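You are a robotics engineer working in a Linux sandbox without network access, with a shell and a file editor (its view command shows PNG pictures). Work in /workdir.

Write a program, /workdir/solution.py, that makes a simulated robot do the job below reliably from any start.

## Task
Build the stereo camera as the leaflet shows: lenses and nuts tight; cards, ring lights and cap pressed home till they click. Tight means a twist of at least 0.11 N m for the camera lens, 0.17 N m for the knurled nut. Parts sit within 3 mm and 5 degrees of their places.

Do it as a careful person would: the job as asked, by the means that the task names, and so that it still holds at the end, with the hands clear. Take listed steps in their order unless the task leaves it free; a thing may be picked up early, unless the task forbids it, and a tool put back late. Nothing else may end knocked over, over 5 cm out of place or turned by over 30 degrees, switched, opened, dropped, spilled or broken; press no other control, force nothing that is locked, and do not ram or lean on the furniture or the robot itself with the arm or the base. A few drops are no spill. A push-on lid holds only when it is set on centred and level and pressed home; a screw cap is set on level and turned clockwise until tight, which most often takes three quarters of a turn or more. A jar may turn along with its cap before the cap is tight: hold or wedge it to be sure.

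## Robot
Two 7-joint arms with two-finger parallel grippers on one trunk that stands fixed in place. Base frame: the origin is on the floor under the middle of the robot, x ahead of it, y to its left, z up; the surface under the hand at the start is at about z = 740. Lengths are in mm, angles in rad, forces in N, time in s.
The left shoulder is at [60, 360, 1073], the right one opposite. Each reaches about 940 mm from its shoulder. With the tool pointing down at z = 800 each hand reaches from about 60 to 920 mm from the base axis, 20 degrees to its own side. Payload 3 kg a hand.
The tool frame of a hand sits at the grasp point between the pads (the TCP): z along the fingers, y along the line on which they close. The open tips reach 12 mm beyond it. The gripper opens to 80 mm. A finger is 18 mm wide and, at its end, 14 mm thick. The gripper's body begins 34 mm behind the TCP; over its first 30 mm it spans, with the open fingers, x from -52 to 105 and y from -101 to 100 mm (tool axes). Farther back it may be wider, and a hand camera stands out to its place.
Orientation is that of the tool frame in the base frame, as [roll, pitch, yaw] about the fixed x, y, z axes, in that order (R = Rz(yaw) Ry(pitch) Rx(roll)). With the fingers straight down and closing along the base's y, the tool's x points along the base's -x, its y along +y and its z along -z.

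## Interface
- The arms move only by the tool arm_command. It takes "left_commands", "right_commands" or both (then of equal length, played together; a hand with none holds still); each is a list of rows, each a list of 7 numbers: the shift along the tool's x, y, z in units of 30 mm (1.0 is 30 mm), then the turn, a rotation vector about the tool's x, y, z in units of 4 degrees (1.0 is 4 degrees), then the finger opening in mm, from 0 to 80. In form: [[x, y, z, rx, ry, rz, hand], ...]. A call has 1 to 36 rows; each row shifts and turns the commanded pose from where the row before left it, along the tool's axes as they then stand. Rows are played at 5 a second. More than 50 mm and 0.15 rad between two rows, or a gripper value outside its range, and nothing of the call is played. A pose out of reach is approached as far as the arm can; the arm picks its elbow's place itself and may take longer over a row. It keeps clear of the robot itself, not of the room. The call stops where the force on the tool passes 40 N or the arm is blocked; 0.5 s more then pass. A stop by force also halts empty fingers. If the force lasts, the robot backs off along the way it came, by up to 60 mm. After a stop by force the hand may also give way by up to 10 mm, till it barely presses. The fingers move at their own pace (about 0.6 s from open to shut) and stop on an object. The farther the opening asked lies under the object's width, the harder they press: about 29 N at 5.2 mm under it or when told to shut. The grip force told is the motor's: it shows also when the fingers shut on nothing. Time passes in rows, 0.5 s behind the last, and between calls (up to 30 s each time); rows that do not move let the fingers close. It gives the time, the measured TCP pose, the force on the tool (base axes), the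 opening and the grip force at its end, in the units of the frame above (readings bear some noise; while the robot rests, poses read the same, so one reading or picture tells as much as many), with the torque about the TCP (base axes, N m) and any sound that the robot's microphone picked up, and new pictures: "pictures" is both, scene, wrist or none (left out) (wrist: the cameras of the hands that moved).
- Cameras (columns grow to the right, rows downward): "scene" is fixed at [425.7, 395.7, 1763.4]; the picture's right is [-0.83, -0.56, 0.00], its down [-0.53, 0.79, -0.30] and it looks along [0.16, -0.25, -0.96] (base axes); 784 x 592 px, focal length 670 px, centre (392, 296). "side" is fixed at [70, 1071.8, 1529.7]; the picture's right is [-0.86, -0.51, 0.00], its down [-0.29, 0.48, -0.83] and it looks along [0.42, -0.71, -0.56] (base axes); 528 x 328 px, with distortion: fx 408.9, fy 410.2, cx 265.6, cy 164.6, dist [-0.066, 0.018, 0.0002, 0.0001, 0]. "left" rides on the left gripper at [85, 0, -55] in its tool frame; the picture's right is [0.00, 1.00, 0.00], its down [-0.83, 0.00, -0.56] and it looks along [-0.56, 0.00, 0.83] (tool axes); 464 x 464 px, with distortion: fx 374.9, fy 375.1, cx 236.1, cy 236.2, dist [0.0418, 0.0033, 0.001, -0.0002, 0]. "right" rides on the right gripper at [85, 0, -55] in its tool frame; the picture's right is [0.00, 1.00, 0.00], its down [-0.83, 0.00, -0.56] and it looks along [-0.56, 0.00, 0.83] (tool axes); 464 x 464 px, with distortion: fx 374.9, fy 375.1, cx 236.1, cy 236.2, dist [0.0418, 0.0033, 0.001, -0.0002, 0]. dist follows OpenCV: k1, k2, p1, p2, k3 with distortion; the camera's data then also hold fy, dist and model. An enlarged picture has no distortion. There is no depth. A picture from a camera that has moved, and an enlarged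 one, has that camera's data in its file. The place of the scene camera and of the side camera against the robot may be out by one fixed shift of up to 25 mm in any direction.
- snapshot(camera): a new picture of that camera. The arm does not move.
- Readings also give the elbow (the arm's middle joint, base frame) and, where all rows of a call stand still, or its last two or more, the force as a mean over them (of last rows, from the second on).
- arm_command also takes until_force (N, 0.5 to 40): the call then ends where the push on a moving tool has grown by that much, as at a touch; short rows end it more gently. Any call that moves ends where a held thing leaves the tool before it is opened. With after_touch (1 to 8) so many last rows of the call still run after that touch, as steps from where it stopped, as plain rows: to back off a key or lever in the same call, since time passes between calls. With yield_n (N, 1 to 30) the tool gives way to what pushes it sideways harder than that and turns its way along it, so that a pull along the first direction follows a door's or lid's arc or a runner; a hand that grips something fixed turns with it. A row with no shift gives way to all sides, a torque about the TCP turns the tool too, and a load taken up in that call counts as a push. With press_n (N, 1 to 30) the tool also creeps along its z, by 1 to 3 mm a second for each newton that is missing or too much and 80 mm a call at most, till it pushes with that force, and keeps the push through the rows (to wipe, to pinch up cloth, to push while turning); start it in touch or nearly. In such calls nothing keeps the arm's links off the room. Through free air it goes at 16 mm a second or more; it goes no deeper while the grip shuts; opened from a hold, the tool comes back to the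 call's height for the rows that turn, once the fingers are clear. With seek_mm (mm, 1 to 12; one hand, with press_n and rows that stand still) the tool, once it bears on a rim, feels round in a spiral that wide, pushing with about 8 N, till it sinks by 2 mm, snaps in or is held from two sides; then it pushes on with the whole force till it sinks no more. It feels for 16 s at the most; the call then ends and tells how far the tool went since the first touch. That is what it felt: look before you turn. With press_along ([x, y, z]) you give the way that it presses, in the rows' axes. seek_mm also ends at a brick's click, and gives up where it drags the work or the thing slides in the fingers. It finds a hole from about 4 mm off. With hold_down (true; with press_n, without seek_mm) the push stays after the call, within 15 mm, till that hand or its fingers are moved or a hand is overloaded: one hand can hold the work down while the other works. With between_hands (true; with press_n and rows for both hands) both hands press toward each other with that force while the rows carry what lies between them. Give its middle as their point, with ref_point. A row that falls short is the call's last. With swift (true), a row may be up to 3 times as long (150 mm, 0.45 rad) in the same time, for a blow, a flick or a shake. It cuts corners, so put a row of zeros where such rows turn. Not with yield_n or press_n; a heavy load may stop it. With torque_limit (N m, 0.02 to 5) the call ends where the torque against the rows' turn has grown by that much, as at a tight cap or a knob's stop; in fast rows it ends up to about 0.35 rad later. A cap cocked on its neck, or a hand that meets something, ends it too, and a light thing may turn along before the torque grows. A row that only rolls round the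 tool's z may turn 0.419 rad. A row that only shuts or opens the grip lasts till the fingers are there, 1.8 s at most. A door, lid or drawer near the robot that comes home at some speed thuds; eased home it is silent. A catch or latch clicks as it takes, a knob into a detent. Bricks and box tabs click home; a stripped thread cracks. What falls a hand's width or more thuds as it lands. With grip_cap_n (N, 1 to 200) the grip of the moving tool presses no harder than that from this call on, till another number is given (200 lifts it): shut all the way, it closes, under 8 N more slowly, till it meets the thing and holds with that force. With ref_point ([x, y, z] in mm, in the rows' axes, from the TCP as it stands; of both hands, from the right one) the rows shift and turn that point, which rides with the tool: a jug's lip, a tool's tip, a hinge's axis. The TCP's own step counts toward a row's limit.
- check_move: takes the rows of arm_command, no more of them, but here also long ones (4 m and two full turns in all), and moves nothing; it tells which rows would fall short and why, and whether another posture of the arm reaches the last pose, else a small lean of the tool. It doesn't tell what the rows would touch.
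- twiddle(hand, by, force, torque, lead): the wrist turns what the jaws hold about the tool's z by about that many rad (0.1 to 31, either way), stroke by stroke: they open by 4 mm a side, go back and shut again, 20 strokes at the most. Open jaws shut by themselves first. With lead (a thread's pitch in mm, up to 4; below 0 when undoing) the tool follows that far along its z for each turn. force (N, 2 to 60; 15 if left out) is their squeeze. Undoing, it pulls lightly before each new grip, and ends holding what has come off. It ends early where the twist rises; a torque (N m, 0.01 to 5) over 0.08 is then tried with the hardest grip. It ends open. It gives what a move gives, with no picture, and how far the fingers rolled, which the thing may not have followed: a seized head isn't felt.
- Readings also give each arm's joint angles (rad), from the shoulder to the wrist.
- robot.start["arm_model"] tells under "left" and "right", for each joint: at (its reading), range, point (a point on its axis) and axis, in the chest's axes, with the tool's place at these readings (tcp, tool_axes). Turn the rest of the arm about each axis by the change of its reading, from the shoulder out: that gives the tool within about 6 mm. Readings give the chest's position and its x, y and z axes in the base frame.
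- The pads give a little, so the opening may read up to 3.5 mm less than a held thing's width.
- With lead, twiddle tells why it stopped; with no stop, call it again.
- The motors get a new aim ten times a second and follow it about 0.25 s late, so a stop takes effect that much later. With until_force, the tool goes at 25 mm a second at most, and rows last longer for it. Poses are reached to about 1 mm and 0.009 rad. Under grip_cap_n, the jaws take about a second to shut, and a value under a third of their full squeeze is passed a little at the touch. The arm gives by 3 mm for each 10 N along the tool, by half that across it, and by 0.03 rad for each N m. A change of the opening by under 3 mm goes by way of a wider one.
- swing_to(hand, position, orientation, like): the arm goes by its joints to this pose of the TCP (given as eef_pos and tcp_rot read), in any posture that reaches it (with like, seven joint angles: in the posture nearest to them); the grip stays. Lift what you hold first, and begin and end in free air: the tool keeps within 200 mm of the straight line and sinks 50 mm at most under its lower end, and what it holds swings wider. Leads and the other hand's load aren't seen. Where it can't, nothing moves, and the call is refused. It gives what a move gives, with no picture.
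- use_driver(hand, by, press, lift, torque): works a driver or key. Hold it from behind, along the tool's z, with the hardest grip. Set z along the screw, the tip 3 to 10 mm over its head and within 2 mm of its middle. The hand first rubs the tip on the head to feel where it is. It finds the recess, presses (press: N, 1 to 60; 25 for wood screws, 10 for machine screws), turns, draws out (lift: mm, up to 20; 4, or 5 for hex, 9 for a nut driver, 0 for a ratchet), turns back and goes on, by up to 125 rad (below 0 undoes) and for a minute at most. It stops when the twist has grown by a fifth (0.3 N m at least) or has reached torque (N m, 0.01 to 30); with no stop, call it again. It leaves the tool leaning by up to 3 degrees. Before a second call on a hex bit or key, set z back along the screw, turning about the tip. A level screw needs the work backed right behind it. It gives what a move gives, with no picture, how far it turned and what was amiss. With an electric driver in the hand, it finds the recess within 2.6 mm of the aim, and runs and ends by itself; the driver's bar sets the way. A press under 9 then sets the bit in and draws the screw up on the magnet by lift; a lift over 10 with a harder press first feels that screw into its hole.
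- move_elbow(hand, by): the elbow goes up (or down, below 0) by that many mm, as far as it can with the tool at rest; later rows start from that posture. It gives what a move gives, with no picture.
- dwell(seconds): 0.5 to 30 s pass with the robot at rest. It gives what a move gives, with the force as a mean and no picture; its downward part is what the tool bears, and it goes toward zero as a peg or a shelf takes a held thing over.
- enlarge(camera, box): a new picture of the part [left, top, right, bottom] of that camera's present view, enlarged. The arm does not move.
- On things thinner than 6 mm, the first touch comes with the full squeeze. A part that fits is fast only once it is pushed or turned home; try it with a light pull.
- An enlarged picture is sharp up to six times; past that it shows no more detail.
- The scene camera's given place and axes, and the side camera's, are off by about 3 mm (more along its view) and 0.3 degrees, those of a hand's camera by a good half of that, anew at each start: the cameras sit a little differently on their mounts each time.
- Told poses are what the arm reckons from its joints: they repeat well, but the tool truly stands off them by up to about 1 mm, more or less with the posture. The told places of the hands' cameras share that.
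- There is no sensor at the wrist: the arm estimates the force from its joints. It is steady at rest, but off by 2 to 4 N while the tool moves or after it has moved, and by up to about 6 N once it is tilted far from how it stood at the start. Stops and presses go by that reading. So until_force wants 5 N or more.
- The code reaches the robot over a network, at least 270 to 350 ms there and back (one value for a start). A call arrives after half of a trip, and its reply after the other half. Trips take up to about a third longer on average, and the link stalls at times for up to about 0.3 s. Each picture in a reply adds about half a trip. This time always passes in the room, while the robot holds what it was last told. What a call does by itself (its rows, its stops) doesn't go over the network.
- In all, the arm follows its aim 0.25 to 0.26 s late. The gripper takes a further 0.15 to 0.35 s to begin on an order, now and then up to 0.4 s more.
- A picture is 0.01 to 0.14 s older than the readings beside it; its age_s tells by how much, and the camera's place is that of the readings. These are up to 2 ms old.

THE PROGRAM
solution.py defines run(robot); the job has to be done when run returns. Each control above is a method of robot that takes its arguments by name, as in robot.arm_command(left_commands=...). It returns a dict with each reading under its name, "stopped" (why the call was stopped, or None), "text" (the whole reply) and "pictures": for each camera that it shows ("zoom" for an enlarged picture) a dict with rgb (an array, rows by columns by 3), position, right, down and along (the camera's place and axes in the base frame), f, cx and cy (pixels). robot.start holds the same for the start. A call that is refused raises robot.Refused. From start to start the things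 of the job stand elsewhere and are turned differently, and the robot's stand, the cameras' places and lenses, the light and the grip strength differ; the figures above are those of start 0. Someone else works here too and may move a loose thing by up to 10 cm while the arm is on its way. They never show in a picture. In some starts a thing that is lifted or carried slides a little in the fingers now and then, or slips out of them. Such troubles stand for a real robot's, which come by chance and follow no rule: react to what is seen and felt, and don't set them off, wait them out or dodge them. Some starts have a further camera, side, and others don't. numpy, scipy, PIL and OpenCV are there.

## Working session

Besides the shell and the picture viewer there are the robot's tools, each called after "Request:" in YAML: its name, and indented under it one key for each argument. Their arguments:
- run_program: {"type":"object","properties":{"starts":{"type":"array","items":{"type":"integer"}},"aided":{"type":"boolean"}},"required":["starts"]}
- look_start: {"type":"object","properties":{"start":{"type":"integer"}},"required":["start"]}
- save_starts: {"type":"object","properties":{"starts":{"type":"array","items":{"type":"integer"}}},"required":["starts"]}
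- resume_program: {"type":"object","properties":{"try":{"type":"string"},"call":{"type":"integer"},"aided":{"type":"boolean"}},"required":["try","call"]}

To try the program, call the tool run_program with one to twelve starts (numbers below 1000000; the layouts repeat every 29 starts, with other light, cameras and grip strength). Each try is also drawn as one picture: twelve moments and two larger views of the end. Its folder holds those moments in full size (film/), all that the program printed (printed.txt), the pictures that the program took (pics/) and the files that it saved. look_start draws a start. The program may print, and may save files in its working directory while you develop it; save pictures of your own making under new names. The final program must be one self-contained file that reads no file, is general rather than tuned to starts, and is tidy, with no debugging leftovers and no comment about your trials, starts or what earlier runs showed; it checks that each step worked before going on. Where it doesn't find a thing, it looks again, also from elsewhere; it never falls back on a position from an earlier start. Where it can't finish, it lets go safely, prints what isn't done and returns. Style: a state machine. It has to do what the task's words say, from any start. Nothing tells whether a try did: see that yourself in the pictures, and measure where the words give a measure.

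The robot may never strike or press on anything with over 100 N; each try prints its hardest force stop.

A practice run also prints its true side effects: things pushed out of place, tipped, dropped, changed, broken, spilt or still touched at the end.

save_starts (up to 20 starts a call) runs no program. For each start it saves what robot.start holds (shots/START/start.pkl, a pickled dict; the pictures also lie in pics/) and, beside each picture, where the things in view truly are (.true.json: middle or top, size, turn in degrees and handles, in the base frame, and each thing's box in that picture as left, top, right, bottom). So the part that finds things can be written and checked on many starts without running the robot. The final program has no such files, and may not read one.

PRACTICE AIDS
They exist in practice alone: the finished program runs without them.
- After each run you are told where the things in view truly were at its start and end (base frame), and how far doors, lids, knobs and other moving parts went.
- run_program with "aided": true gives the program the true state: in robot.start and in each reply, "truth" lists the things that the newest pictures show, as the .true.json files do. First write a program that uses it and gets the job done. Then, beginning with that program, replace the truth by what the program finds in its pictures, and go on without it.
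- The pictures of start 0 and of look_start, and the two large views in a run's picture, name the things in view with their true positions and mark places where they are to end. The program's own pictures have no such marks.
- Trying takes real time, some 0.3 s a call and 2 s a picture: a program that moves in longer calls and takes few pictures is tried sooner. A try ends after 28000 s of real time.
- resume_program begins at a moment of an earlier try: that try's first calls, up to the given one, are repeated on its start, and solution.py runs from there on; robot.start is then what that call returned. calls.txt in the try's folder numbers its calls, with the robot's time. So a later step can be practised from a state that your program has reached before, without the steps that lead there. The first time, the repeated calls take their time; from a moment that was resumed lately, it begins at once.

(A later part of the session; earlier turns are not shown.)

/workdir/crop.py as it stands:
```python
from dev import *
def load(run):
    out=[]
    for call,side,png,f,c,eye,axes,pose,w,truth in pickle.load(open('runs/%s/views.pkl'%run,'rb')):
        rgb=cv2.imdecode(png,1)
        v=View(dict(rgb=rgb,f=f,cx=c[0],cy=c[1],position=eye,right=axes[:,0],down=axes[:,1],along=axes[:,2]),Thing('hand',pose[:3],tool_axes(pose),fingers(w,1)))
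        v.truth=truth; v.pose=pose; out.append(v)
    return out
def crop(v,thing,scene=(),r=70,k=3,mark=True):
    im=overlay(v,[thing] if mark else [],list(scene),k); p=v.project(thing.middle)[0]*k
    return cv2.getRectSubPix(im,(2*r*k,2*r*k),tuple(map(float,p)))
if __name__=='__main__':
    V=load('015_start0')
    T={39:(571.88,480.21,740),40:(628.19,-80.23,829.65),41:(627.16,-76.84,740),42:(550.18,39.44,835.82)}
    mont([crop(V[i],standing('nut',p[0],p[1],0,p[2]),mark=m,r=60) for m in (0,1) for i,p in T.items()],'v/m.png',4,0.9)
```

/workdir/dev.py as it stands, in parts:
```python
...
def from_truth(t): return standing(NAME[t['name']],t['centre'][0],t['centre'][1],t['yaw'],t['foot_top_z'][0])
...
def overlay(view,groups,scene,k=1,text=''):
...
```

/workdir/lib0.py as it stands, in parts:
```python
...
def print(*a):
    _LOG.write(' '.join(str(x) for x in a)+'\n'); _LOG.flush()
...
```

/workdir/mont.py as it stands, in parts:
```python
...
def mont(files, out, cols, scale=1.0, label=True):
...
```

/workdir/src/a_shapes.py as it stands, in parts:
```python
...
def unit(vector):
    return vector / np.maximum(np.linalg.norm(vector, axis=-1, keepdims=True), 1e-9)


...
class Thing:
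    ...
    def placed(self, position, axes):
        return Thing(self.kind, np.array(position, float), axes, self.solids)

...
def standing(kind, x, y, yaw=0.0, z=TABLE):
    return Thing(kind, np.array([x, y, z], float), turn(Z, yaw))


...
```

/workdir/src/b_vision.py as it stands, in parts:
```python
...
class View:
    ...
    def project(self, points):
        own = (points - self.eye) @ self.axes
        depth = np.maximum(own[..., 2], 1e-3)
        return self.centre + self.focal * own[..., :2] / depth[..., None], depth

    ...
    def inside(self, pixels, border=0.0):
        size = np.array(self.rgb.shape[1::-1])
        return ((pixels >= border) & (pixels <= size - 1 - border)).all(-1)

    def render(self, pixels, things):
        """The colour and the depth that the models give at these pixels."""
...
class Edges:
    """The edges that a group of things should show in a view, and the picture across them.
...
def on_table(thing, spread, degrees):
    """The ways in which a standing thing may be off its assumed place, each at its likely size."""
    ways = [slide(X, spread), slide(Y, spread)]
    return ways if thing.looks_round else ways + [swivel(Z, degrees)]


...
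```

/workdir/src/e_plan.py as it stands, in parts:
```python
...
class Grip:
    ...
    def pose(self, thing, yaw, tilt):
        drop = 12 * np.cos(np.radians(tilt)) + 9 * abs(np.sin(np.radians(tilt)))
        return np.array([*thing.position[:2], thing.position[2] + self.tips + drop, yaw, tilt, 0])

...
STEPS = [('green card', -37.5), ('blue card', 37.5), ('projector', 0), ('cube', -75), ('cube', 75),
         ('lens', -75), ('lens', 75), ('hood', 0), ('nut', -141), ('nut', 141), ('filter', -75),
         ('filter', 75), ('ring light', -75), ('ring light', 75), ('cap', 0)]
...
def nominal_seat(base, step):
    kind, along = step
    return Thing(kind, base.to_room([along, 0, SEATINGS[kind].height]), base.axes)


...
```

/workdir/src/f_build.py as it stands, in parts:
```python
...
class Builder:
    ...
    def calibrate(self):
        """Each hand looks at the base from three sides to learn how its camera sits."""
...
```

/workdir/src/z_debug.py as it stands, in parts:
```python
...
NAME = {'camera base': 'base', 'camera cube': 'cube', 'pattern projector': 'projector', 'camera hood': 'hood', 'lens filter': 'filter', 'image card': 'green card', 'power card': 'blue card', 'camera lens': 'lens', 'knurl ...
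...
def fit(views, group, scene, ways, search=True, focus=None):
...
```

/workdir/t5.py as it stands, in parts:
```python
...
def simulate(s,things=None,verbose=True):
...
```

```bash
cd /workdir && python - <<'E'
from crop import *
V=load('017_start0')
base=standing('base',559,180,89)
views=V[6:9]
print(calibrate(views,base,[base]))
ims=[overlay(v,[base],[],1) for v in views]
V5=load('017_start5'); b=standing('base',640.4,45.5,81.7); A=[b]+[nominal_seat(b,s) for s in STEPS[:6]]
ims.append(overlay(V5[36],[A],[],1))
V10=load('017_start10'); b=standing('base',590.4,36.5,-90.8); A=[b]+[nominal_seat(b,s) for s in STEPS[:15]]
ims.append(overlay(V10[59],[A],[],1))
ims.append(V5[36].rgb[:,:,::-1])
mont(ims,'v/m.png',3)
for run in ['017_start%d'%s for s in (1,2,3,4,5,8,9,10,11,12)]:
    V=load(run); t=[t for t in V[6].truth if t['name']=='camera base'][0]; out=[]
    for views in (V[6:9],V[9:12]):
        base=from_truth(t); out.append(np.round(calibrate(views,base,[base])[1:],2))
    print(run,out)
E
```

```text
(array([-1.35154757e+00, -4.67401574e-01, -2.45197999e+00,  8.45288351e-06,
       -2.25463353e-03, -9.77231324e-04]), np.float64(0.4861564652166811), np.float64(0.4472526892649613))
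017_start1 [array([0.63, 0.22]), array([0.82, 0.38])]
017_start2 [array([0.77, 0.33]), array([0.81, 0.36])]
017_start3 [array([0.  , 1.49]), array([0.  , 0.27])]
017_start4 [array([0.8 , 0.25]), array([0.79, 0.4 ])]
017_start5 [array([0.63, 0.36]), array([0.83, 0.31])]
017_start8 [array([0.6 , 0.56]), array([0.76, 0.48])]
017_start9 [array([0.77, 0.29]), array([0.79, 0.39])]
017_start10 [array([0.66, 0.33]), array([0.87, 0.34])]
017_start11 [array([0.66, 0.46]), array([0.76, 0.39])]
017_start12 [array([0.67, 0.24]), array([0.61, 0.57])]
```

View /workdir/v/m.png

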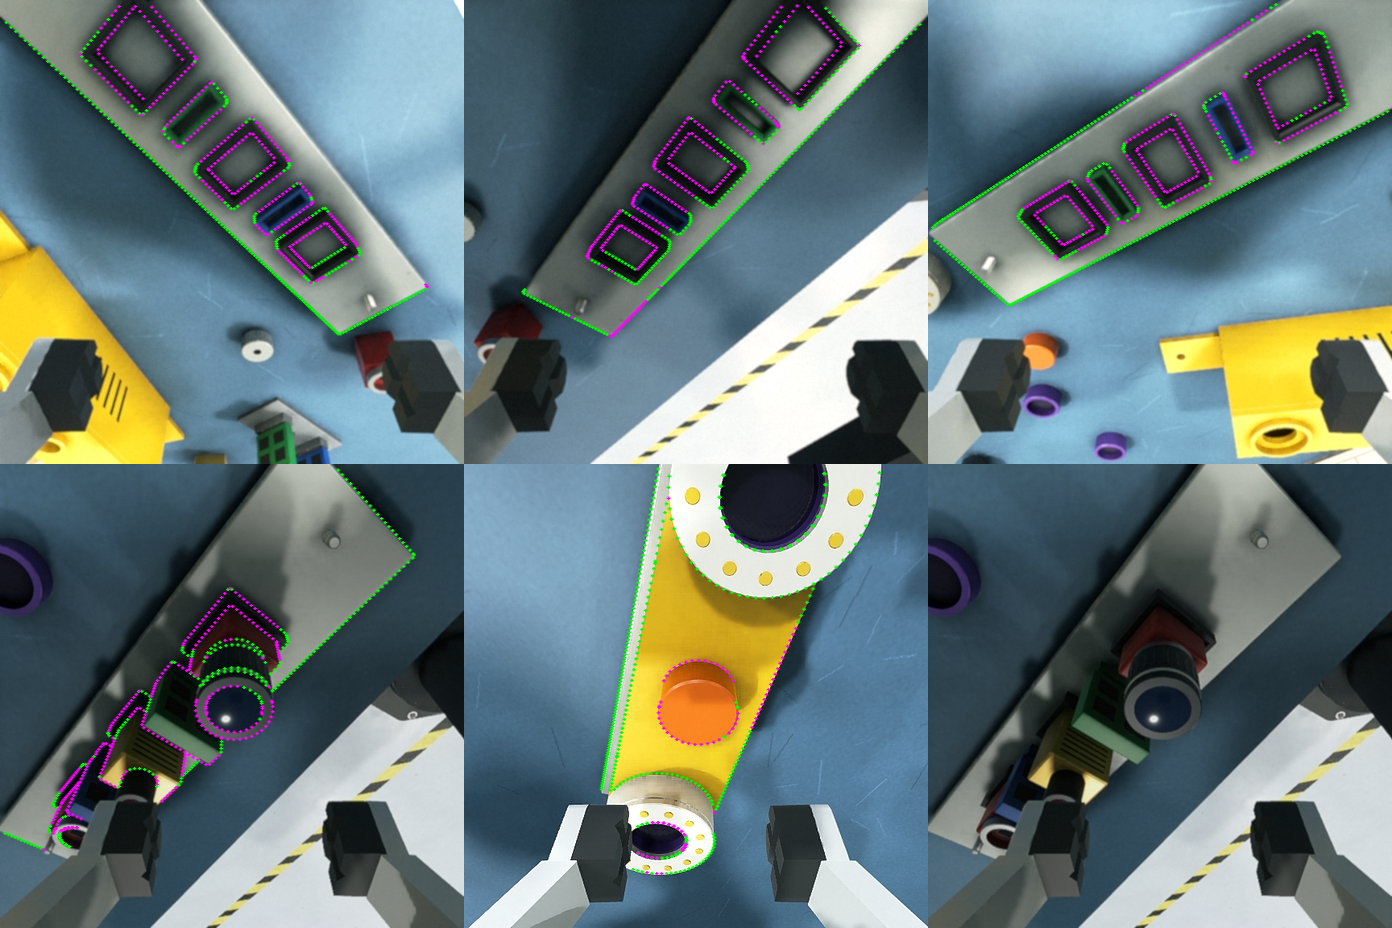

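```bash
cd /workdir && grep -B7 "^!!.*fell short" runs/017_start0/log.txt | cut -c1-300; grep -h "out of reach" runs/01[57]_*/log.txt | grep -v "joint 7" | cut -c1-330 | head; cat t5.py; /usr/bin/time -v python t5.py 6 2>&1 | grep -E "^6|Maximum res|Elapsed|base" | cut -c1-300
```

```text
   look 31 [740.2, -159.9, 1098.6, -0.09, 0.17, -0.49]
   . 80 135.1 r 3  [620.3, -99.6, 1148.7] F [0.2, 0.7, 2.2] Tz 0.04 w 80.0 0.2 
   look 32 [620.3, -99.6, 1148.7, 0.26, 19.83, -0.46]
   found [('base', 559, 180, 89), ('hood', 774, 220, 67), ('green', 726, 410, 92), ('blue ', 725, 470, 90), ('ring ', 539, -25, 0), ('ring ', 492, -150, 0), ('proje', 832, 428, 52), ('cube', 592, 380, 60), ('cube', 845, 499, -22), ('filte', 704, -46, 0), ('filte', 804, -43, 0), ('cap', 648, 0, 0), (
== calibrate 135.1 0
   . 82 140.9 r 6  [597.8, 2.8, 1055.3] F [-2.2, 0.9, -1.1] Tz 0.02 w 80.0 0.0 ['right hand out of reach, approached as far as the arm can: row 2 (row 2: joint 1 at its end (1 is at the shoulder); short by 11.0 mm and 0.035 rad)']
   . 83 142.2 r 7  [597.2, 3.9, 1054.5] F [-2.6, 0.9, -0.5] Tz 0.08 w 80.0 0.1 ['right hand out of reach, approached as far as the arm can: row 1 (row 1: joint 1 at its end (1 is at the shoulder); short by 38.0 mm and 0.087 rad)']
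!! calibrate Setback the right arm fell short 
   . 243 437.6 l 5  [772.6, 183.0, 1058.6] F [-1.6, 0.7, -0.2] Tz 0.02 w 47.9 0.1 ['left hand out of reach, approached as far as the arm can: row 4 (row 4: joint 1 at its end (1 is at the shoulder); short by 22.0 mm and 0.0 rad)']
   . 244 438.7 l 2  [772.1, 181.6, 1059.0] F [-1.1, 2.4, -0.3] Tz 0.04 w 47.9 0.1 ['left hand out of reach, approached as far as the arm can: row 1 (row 1: joint 1 at its end (1 is at the shoulder); short by 21.0 mm and 0.0 rad)']
   . 82 140.9 r 6  [597.8, 2.8, 1055.3] F [-2.2, 0.9, -1.1] Tz 0.02 w 80.0 0.0 ['right hand out of reach, approached as far as the arm can: row 2 (row 2: joint 1 at its end (1 is at the shoulder); short by 11.0 mm and 0.035 rad)']
   . 83 142.2 r 7  [597.2, 3.9, 1054.5] F [-2.6, 0.9, -0.5] Tz 0.08 w 80.0 0.1 ['right hand out of reach, approached as far as the arm can: row 1 (row 1: joint 1 at its end (1 is at the shoulder); short by 38.0 mm and 0.087 rad)']
from dev import *
import json
class Fake:
    def __init__(s,st): s.start=st
def layout(s):
    T={}
    for f in glob.glob(f'/workdir/shots/{s}/pics/*.true.json'):
        for t in json.load(open(f))['things']: T[(t['name'],tuple(t['centre']))]=t
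    return [from_truth(t) for t in T.values()]
LEAF={1:((932,224),16),2:((919,268),-1),3:((927,118),6),4:((985,66),-4),6:((923,102),-4),8:((898,-149),-15),11:((1015,-6),-6)}
def simulate(s,things=None,verbose=True):
    st=pickle.load(open(f'/workdir/shots/0/start.pkl','rb')); arms=[Arm(Fake(st),h) for h in ('left','right')]
    T=things or layout(s); base=[t for t in T if t.kind=='base'][0]; loose=[t for t in T if t is not base]
    fixed=[standing('holder',*np.mean([t.position[:2] for t in T if 'card' in t.kind],0),90)]
    hood=[t for t in T if t.kind=='hood'][0]
    fixed.append(leaflet_board(*LEAF.get(s,((max(915,hood.position[0]+85,*[t.position[0]+75 for t in T if abs(t.position[1]-hood.position[1])<230]),hood.position[1]),0)),420))
    top=(GRID[...,0]>base.position[0]*0+min(t.position[0] for t in T)-30)&(GRID[...,1]>-520)&(GRID[...,1]<760)
    mounted=[]; out=[]; t0=time.time(); ok=True
    for step in STEPS:
        for k in range(4):
            P=Planner(arms,loose,[base]+mounted+fixed,top,[])
            m=P.next_move(base,nominal_seat(base,step),not mounted)
            if m is None: out.append('FAIL '+step[0]); ok=False; break
            tag=m.arm.side[0].upper()+':'+m.part.kind[:4]+('' if m.is_step else '>(%d,%d,%d)'%(*m.target.position[:2],m.target.yaw))+(' t%d'%m.pick[4] if m.pick[4] else '')+(' KNOB' if m.grip is not GRIPS[m.part.kind][0] else '')+(' c%.0f'%m.cost if m.cost>(9 if m.is_step else 20) else '')
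            out.append(tag) if not m.is_step or m.cost>9 else None
            if m.part is base: base=m.target; continue
            loose.remove(m.part)
            if m.is_step: mounted.append(m.target); break
            loose.append(m.target)
        if m is None or not m.is_step: ok=False; break
    if verbose or not ok: print(s,'%.0fs'%(time.time()-t0),'; '.join(out),flush=True)
    return ok
if __name__=='__main__':
    for s in map(int,sys.argv[1:]): simulate(s)
```

```bash
cd /workdir && free -m; timeout 300 python - <<'E'
import resource,sys
sys.argv=['x']
exec(open('t5.py').read())
for s in (6,):
    simulate(s); print(resource.getrusage(resource.RUSAGE_SELF).ru_maxrss/1000,'MB')
E
grep -A14 "^def \|^class " exp_head.py | head -70
```

```text
               total        used        free      shared  buff/cache   available
Mem:            3984         330        3698          13         159        3653
Swap:              0           0           0
6 18s L:base>(604,136,-58) c23; L:nut>(556,-32,1); R:nut t-26 c10
3117.54 MB
def log(*a): LOG.write(' '.join(str(x) for x in a)+'\n'); LOG.flush()
def down(yaw=0,tilt=0):
    return Rot.from_euler('z',yaw,degrees=True).as_matrix()@np.diag([-1.,1,-1])@Rot.from_euler('y',tilt,degrees=True).as_matrix()
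BASE=np.array([559,181.]); BY=88.8
def U(u): return BASE+u*np.array([np.cos(np.radians(BY)),np.sin(np.radians(BY))])
class Arm:
    def __init__(s,robot,h):
        s.r=robot; s.h=h; s.q=np.array([*robot.start[h+'_eef_pos'],0,0.]); s.g=80; s.rows=[]
    def to(s,x=None,y=None,z=None,yaw=None,tilt=None,step=48,turn=8.4,g=None):
        if g is not None: s.g=g
        q=np.array([a if b is None else b for a,b in zip(s.q,(x,y,z,yaw,tilt))]); a=s.q
        n=max(1,int(np.ceil(max(np.linalg.norm((q-a)[:3])/step,np.linalg.norm((q-a)[3:])/turn))))
        for i in range(n):
            p0=a+(q-a)*i/n; p1=a+(q-a)*(i+1)/n; R0=down(*p0[3:]); R1=down(*p1[3:])
            s.rows.append([*map(float,R0.T@(p1[:3]-p0[:3])/30),*map(float,Rot.from_matrix(R0.T@R1).as_rotvec(degrees=True)/4),s.g])
        s.q=q; return s
    def hold(s,n=1,g=None):
        if g is not None: s.g=g
        s.rows+=[[0,0,0,0,0,0,s.g]]*n; return s
    def run(s,tag='',**kw):
--
def where(A,name,xy):
    r=A.r.snapshot(camera=A.h)
    c=[t for t in r['truth'] if name in t['name']]
    t=min(c,key=lambda t:np.linalg.norm(np.array(t['centre'][:2])-xy)); return np.array(t['centre'][:2],float)
def pick2(A,name,xy,z,yaw,w,tilt=0,up=880):
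    A.to(z=max(A.q[2],up),step=80).to(*xy,up+10,yaw,0,step=80,turn=18,g=w).run('look',swift=True)
    p=where(A,name,np.array(xy)); A.pick(p,z,yaw,w,tilt,up)
def short(A,r,*names):
    h=A.h
    log('   ',r['t'],'yaw',round(A.yaw(r),1),'z',r[h+'_eef_pos'][2],'Tz',r[h+'_wrist_torque'][2],'F',r[h+'_wrist_force'],'w',r[h+'_grip_width'],r[h+'_grip_force'],
      [(t['name'][-4:],t['centre'],t['yaw']) for t in r.get('truth',[]) if any(n in t['name'] for n in names) and np.linalg.norm(np.array(t['centre'][:2])-A.q[:2])<(170 if 'base' in t['name'] else 20)],[l for l in r['text'].split('\n') if 'heard' in l or 'stopped' in l])
def quiet(A,*names,**kw):
    rows,A.rows=A.rows,[]
    r=A.r.arm_command(**{A.h+'_commands':rows},pictures='wrist',**kw); short(A,r,*names); return r
```

```bash
cd /workdir
cat > t6.py <<'E'
"""edge score benchmark on recorded views"""
from crop import *
import sys
def cases():
    rng=np.random.default_rng(0); out=[]
    for run in ['017_start%d'%s for s in (0,2,3,4,5,10,11)]+['015_start0','015_start2']:
        V=load(run)
        for i,v in enumerate(V):
            if v.pose[2]>960 or not v.truth or rng.random()>.45: continue
            T=[from_truth(t) for t in v.truth if t['tilt']<3 and t['name'] in NAME]
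            for t in T:
                p,d=v.project(t.middle)
                if d<230 and v.inside(p,50) and v.render(p[None],T)[1][0]>d-45: out.append((run,i,v,t,T,rng.normal(size=3)))
    return out
def bench(C,tag):
    R={}
    for run,i,v,t,T,n in C:
        rest=[o for o in T if o is not t]
        a=t.placed(t.position+[2*n[0],2*n[1],0],t.axes); s,c=fit([v],[a],rest,on_table(a,4,3))
        if c<30: continue
        u=unit(np.r_[n[:2],0]); b=t.placed(t.position+u*(45+10*abs(n[2])),t.axes); f,c2=fit([v],[b],rest,on_table(b,4,3))
        R.setdefault(t.kind.split()[-1],[]).append((s,f if c2>30 else 0,np.linalg.norm((a.position-t.position)[:2])))
    print(tag)
    for k,r in R.items():
        r=np.array(r); print('  %-9s n%3d true min %.2f p10 %.2f med %.2f | false med %.2f p90 %.2f max %.2f | err med %.2f max %.1f'%(k,len(r),r[:,0].min(),*np.percentile(r[:,0],[10,50]),*np.percentile(r[:,1],[50,90,100]),np.median(r[:,2]),r[:,2].max()))
if __name__=='__main__':
    C=cases(); print(len(C)); bench(C,'now')
    def steps(cap):
        def f(view,path,change):
            change=change*np.minimum(1,cap/np.maximum(np.linalg.norm(change,axis=1,keepdims=True),1e-3))
            return old(view,path,change)
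        return staticmethod(f)
    old=Edges._steps
    for cap in (1.5,0.9):
        Edges._steps=steps(cap); bench(C,'cap %s'%cap)
E
time python t6.py
```

```text
284
now
  base      n 60 true min 0.40 p10 0.58 med 0.79 | false med 0.08 p90 0.36 max 0.75 | err med 1.20 max 3.8
  card      n 67 true min 0.36 p10 0.66 med 0.88 | false med 0.01 p90 0.09 max 0.37 | err med 0.93 max 4.0
  nut       n 22 true min 0.28 p10 0.47 med 0.75 | false med 0.02 p90 0.15 max 0.24 | err med 0.84 max 4.5
  projector n 25 true min 0.39 p10 0.70 med 0.78 | false med 0.02 p90 0.11 max 0.17 | err med 1.23 max 3.3
  cube      n 29 true min 0.36 p10 0.42 med 0.79 | false med 0.00 p90 0.04 max 0.14 | err med 1.09 max 3.4
  lens      n 25 true min 0.43 p10 0.52 med 0.73 | false med 0.06 p90 0.12 max 0.17 | err med 0.71 max 1.9
  light     n  6 true min 0.82 p10 0.86 med 0.91 | false med 0.06 p90 0.11 max 0.13 | err med 0.56 max 2.4
  filter    n  7 true min 0.54 p10 0.57 med 0.81 | false med 0.00 p90 0.02 max 0.03 | err med 0.72 max 1.7
  hood      n  9 true min 0.44 p10 0.49 med 0.67 | false med 0.27 p90 0.60 max 0.99 | err med 0.65 max 7.2
  cap       n  3 true min 0.21 p10 0.34 med 0.85 | false med 0.00 p90 0.00 max 0.00 | err med 1.26 max 7.3
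cap 1.5
  base      n 60 true min 0.49 p10 0.66 med 0.83 | false med 0.09 p90 0.38 max 0.75 | err med 1.19 max 3.8
  card      n 67 true min 0.36 p10 0.66 med 0.88 | false med 0.02 p90 0.10 max 0.37 | err med 0.93 max 4.0
  nut       n 22 true min 0.33 p10 0.52 med 0.83 | false med 0.04 p90 0.17 max 0.25 | err med 0.82 max 4.4
  projector n 25 true min 0.45 p10 0.72 med 0.81 | false med 0.02 p90 0.13 max 0.18 | err med 1.22 max 3.3
  cube      n 29 true min 0.42 p10 0.56 med 0.83 | false med 0.01 p90 0.07 max 0.17 | err med 1.09 max 3.4
  lens      n 25 true min 0.48 p10 0.56 med 0.75 | false med 0.08 p90 0.13 max 0.20 | err med 0.72 max 1.9
  light     n  6 true min 0.89 p10 0.90 med 0.95 | false med 0.09 p90 0.12 max 0.13 | err med 0.56 max 2.4
  filter    n  7 true min 0.54 p10 0.57 med 0.81 | false med 0.00 p90 0.03 max 0.03 | err med 0.72 max 1.7
  hood      n  9 true min 0.60 p10 0.65 med 0.91 | false med 0.38 p90 0.64 max 1.00 | err med 0.77 max 7.2
  cap       n  3 true min 0.21 p10 0.34 med 0.85 | false med 0.00 p90 0.00 max 0.00 | err med 1.26 max 7.3
cap 0.9
  base      n 60 true min 0.54 p10 0.74 med 0.86 | false med 0.10 p90 0.41 max 0.75 | err med 1.19 max 3.8
  card      n 67 true min 0.52 p10 0.77 med 0.92 | false med 0.04 p90 0.14 max 0.38 | err med 0.89 max 4.1
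  nut       n 22 true min 0.35 p10 0.55 med 0.84 | false med 0.00 p90 0.19 max 0.28 | err med 0.82 max 4.4
  projector n 25 true min 0.56 p10 0.76 med 0.85 | false med 0.02 p90 0.15 max 0.18 | err med 1.23 max 3.3
  cube      n 29 true min 0.47 p10 0.74 med 0.90 | false med 0.02 p90 0.12 max 0.21 | err med 1.08 max 3.4
  lens      n 25 true min 0.50 p10 0.57 med 0.77 | false med 0.08 p90 0.15 max 0.21 | err med 0.72 max 1.9
  light     n  6 true min 0.93 p10 0.93 med 0.97 | false med 0.09 p90 0.12 max 0.13 | err med 0.88 max 2.4
  filter    n  7 true min 0.61 p10 0.61 med 0.81 | false med 0.00 p90 0.05 max 0.07 | err med 0.73 max 1.7
  hood      n  9 true min 0.78 p10 0.78 med 0.91 | false med 0.35 p90 0.64 max 1.00 | err med 0.88 max 7.9
  cap       n  3 true min 0.21 p10 0.34 med 0.85 | false med 0.00 p90 0.03 max 0.04 | err med 1.26 max 7.3
real	1m14.431s
user	1m52.836s
sys	0m1.562s
```

```bash
cd /workdir; wc -l src/*.py; cat build.sh; cat src/a_shapes.py
```

```text
  232 src/a_shapes.py
  235 src/b_vision.py
  188 src/c_survey.py
  183 src/d_arm.py
  298 src/e_plan.py
  463 src/f_build.py
   71 src/z_debug.py
 1670 total
#!/bin/bash
# build.sh [debug] [extra file]
cd /workdir
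cat src/[a-y]_*.py > solution.py
if [ "$1" = debug ]; then
  echo "STATES_TO_LOG = [n for n in 'survey calibrate choose sight approach grasp carry set_down press start_thread spin ratchet release push_home inspect recover finish'.split() if hasattr(Builder, n)]" >> solution.py
  cat src/z_debug.py >> solution.py
  [ -n "$2" ] && cat $2 >> solution.py
fi
python -m py_compile solution.py && wc -l solution.py
"""Builds the stereo camera of the leaflet.

The hand cameras find every part by its colour and then fit a model of its shape to the edges in
the picture. A planner picks hand, wrist turn and lean for each part so that the hand stays clear
of everything else, and a state machine works through the leaflet, checking each step.
Lengths are in mm, angles in degrees and forces in N, all in the robot's base frame.
"""
from dataclasses import dataclass
from functools import lru_cache
from itertools import product

import cv2
import numpy as np
from scipy.spatial.transform import Rotation

# ---------------------------------------------------------------------------------------------
# Shapes
# ---------------------------------------------------------------------------------------------

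TABLE = 740.0
X, Y, Z = np.eye(3)

PALETTE = {
    'table': (80, 128, 165), 'hand': (0, 0, 0), 'grey': (190, 194, 190), 'white': (225, 226, 215),
    'slate': (115, 120, 120), 'black': (32, 36, 40), 'red': (205, 38, 36), 'wine': (80, 32, 36),
    'gold': (190, 160, 65), 'yellow': (230, 192, 22), 'orange': (228, 118, 40),
    'green': (48, 150, 76), 'blue': (42, 100, 195), 'navy': (36, 52, 98),
    'purple': (112, 72, 185), 'smoke': (50, 44, 66),
}
COLOURS = list(PALETTE)


def unit(vector):
    return vector / np.maximum(np.linalg.norm(vector, axis=-1, keepdims=True), 1e-9)


def turn(axis, degrees):
    return Rotation.from_rotvec(np.radians(degrees) * np.asarray(axis, float)).as_matrix()


def wrap(angle, period=360.0):
    return (angle + period / 2) % period - period / 2


@dataclass
class Solid:
    """An upright prism, round or square, that may have a hole of the same form through it."""
    colour: str
    is_round: bool
    centre: np.ndarray
    half: np.ndarray
    hole: np.ndarray

    def _span(self, origin, rays, half):
        """Where rays enter and leave the endless prism of this half size."""
        if self.is_round:
            a = (rays[:, :2] ** 2).sum(1) + 1e-12
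            b = rays[:, :2] @ origin[:2]
            square = b * b - a * (origin[:2] @ origin[:2] - half[0] ** 2)
            root = np.sqrt(np.maximum(square, 0))
            return np.where(square > 0, (-b - root) / a, np.inf), (root - b) / a
        middle, width = -origin[:2] / rays[:, :2], half[:2] / np.abs(rays[:, :2])
        return (middle - width).max(1), (middle + width).min(1)

    def hit(self, origin, rays):
        """How far each ray goes before it meets the solid."""
        origin = origin - self.centre
        middle, width = -origin[2] / rays[:, 2], self.half[2] / np.abs(rays[:, 2])
        enter, leave = self._span(origin, rays, self.half)
        enter, leave = np.maximum(enter, middle - width), np.minimum(leave, middle + width)
        if self.hole.any():
            near, far = self._span(origin, rays, self.hole)
            enter = np.where((near < enter) & (enter < far), far, enter)
        return np.where((enter < leave) & (enter > 0), enter, np.inf)

    def distance(self, points):
        """How far points are from the solid, taken as filled; below zero inside it."""
        off = np.abs(points - self.centre)
        if self.is_round:
            off = np.c_[np.hypot(off[:, 0], off[:, 1]), off[:, 2]] - self.half[1:]
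        else:
            off = off - self.half
        return np.linalg.norm(np.maximum(off, 0), axis=1) + np.minimum(off.max(1), 0)

    def grown(self, pad):
        return Solid(self.colour, self.is_round, self.centre, self.half + pad, np.zeros(2))

    def corners(self):
        """Points that span the solid."""
        a = np.linspace(0, 2 * np.pi, 16, False)
        ring = np.c_[np.cos(a), np.sin(a)] if self.is_round else product((1, -1), repeat=2)
        return self.centre + self.half * [[x, y, z] for x, y in ring for z in (1, -1)]

    def edges(self, eye, step):
        """Points and directions along all lines that can show as an edge from `eye`."""
        lines, points, tangents = [], [], []
        for half in (self.half[:2], self.hole) if self.hole.any() else (self.half[:2],):
            for z in (-self.half[2], self.half[2]):
                if self.is_round:
                    a = np.linspace(0, 2 * np.pi, max(10, int(6.3 * half[0] / step)), False)
                    points.append(np.c_[half[0] * np.cos(a), half[0] * np.sin(a), z + 0 * a])
                    tangents.append(np.c_[-np.sin(a), np.cos(a), 0 * a])
                else:
                    ring = np.array([[1, 1, 1], [-1, 1, 1], [-1, -1, 1], [1, -1, 1]]) * [*half, z]
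                    lines += zip(ring, np.roll(ring, 1, axis=0))
        if self.is_round:
            dx, dy = (eye - self.centre)[:2]
            spread = np.arccos(min(1.0, self.half[0] / (np.hypot(dx, dy) + 1e-9)))
            a = np.arctan2(dy, dx) + np.array([spread, -spread])
            posts = self.half[0] * np.c_[np.cos(a), np.sin(a)]
        else:
            posts = self.half[:2] * list(product((1, -1), repeat=2))
        lines += [(np.r_[p, -self.half[2]], np.r_[p, self.half[2]]) for p in posts]
        for start, end in lines:
            count = int(np.linalg.norm(end - start) / step)
            points.append(start + np.outer((np.arange(count) + 0.5) / max(count, 1), end - start))
            tangents.append(np.tile(unit(end - start), (count, 1)))
        return np.vstack(points) + self.centre, np.vstack(tangents)


def block(colour, length, width, low, high, x=0.0, y=0.0, hole=(0, 0)):
    return Solid(colour, False, np.array([x, y, (low + high) / 2]),
                 np.array([length, width, high - low]) / 2, np.array(hole) / 2)


def tube(colour, diameter, low, high, x=0.0, bore=0.0):
    return Solid(colour, True, np.array([x, 0, (low + high) / 2]),
                 np.array([diameter, diameter, high - low]) / 2, np.array([bore, bore]) / 2)


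def card(colour):
    return [block(colour, 10, 37.5, 10, 48), block('gold', 5.5, 27, 0, 10)]


def window(x, length, bore, collar):
    """A stretch of the hood's roof with a round hole in it."""
    return [block('yellow', length, 54, 74, 78, x, hole=(bore, bore)),
            tube('yellow', collar, 74, 78, x, bore)]


# Each shape stands on z = 0. The base's x runs along it, from the green slot to the blue one.
SHAPES = {
    'base': [block('grey', 320, 74.6, 0, 12), block('black', 31.8, 42, 12, 22, hole=(25, 35)),
             block('green', 11.4, 34.5, 12, 22, -37.5), block('blue', 11.4, 34.5, 12, 22, 37.5),
             *(block('black', 37.8, 37.8, 12, 22, x, hole=(31, 31)) for x in (-75, 75)),
             *(tube('grey', 6, 12, 24.5, x) for x in (-141, 141))],
    'holder': [block('slate', 110, 50, 0, 5),
               *(block('slate', 12.5, 34.5, 5, 15, x) for x in (-30, 30))],
    'green card': card('green'),
    'blue card': card('blue'),
    'projector': [block('gold', 23.4, 33.8, 0, 45.6), tube('black', 17.6, 45.6, 61.8),
                  tube('wine', 12, 61, 61.9)],
    'cube': [block('red', 29.6, 29.6, 0, 31), tube('grey', 28, 31, 37.6, bore=21),
             tube('red', 21, 31, 37.5, bore=20.8)],
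    'lens': [tube('grey', 20, 0, 5.2), tube('black', 29.5, 5.2, 31.2),
             tube('white', 29.6, 24.8, 27.2), tube('navy', 21.6, 30, 31.3)],
    'hood': [block('yellow', 310, 41, 0, 5), block('yellow', 210, 54, 0, 74, hole=(204, 48)),
             block('black', 204, 48, 5, 70), *window(0, 90, 13, 20), tube('yellow', 20, 78, 84, 0, 13),
             *window(-75, 60, 23.5, 42), tube('yellow', 42, 78, 84, -75, 35),
             *window(75, 60, 23.5, 42), tube('yellow', 42, 78, 84, 75, 35)],
    'nut': [tube('grey', 15.5, 0, 4), tube('grey', 24.4, 4, 16), tube('black', 6.5, 15, 16.1)],
    'filter': [tube('purple', 33.3, 0, 14.2, bore=26.5), tube('smoke', 26.5, 0.1, 14.1)],
    'ring light': [tube('white', 54, 0, 17.8, bore=27.4), tube('black', 27.4, 17, 17.7)],
    'cap': [tube('orange', 29.6, 0, 14.9)],
}


@dataclass(eq=False)
class Thing:
    """A set of solids somewhere in the room."""
    kind: str
    position: np.ndarray
    axes: np.ndarray
    solids: list = None

    def __post_init__(self):
        self.solids = self.solids or SHAPES[self.kind]
        low = np.min([s.centre - s.half for s in self.solids], axis=0)
        high = np.max([s.centre + s.half for s in self.solids], axis=0)
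        self.bounds = Solid('', False, (low + high) / 2, (high - low) / 2, np.zeros(2))

    @property
    def yaw(self):
        return np.degrees(np.arctan2(self.axes[1, 0], self.axes[0, 0]))

    @property
    def middle(self):
        return self.to_room(self.bounds.centre)

    @property
    def looks_round(self):
        """Whether a turn about the vertical leaves it as it is."""
        return all(s.is_round for s in self.solids) and abs(self.axes[2, 2]) > 0.9

    def to_room(self, points):
        return np.asarray(points, float) @ self.axes.T + self.position

    def to_own(self, points):
        return (points - self.position) @ self.axes

    def placed(self, position, axes):
        return Thing(self.kind, np.array(position, float), axes, self.solids)

    def shift(self, twist, pivot):
        """Moves it by twist[:3] and turns it by the rotation vector twist[3:] about `pivot`."""
        rotation = Rotation.from_rotvec(twist[3:]).as_matrix()
        self.position = pivot + rotation @ (self.position - pivot) + twist[:3]
        self.axes = rotation @ self.axes

    def outline(self, step=6.0):
        return self.to_room(np.vstack([s.edges(X * 1e3, step)[0] for s in self.solids]))

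    def distance(self, points):
        own = self.to_own(points)
        return np.min([solid.distance(own) for solid in self.solids], axis=0)


def standing(kind, x, y, yaw=0.0, z=TABLE):
    return Thing(kind, np.array([x, y, z], float), turn(Z, yaw))


def fingers(opening, pad=0.0):
    """The two fingers in the tool frame, each grown by `pad` on all sides."""
    return [block('hand', length + 2 * pad, outer - inner + 2 * pad, low - pad, high + pad,
                  y=side * (opening + inner + outer) / 2)
            for side in (-1, 1)
            for length, inner, outer, low, high in (
                (18, 0, 14.5, -7, 12), (20, 8, 21, -13, -7), (22, 11, 26.5, -34, -13))]


HAND_BODY = [block('hand', 40, 206, -112, -34), block('hand', 24, 32, -82, -46, x=-40),
             block('hand', 36, 28, -82, -48, x=90), block('hand', 90, 180, -190, -108)]
```

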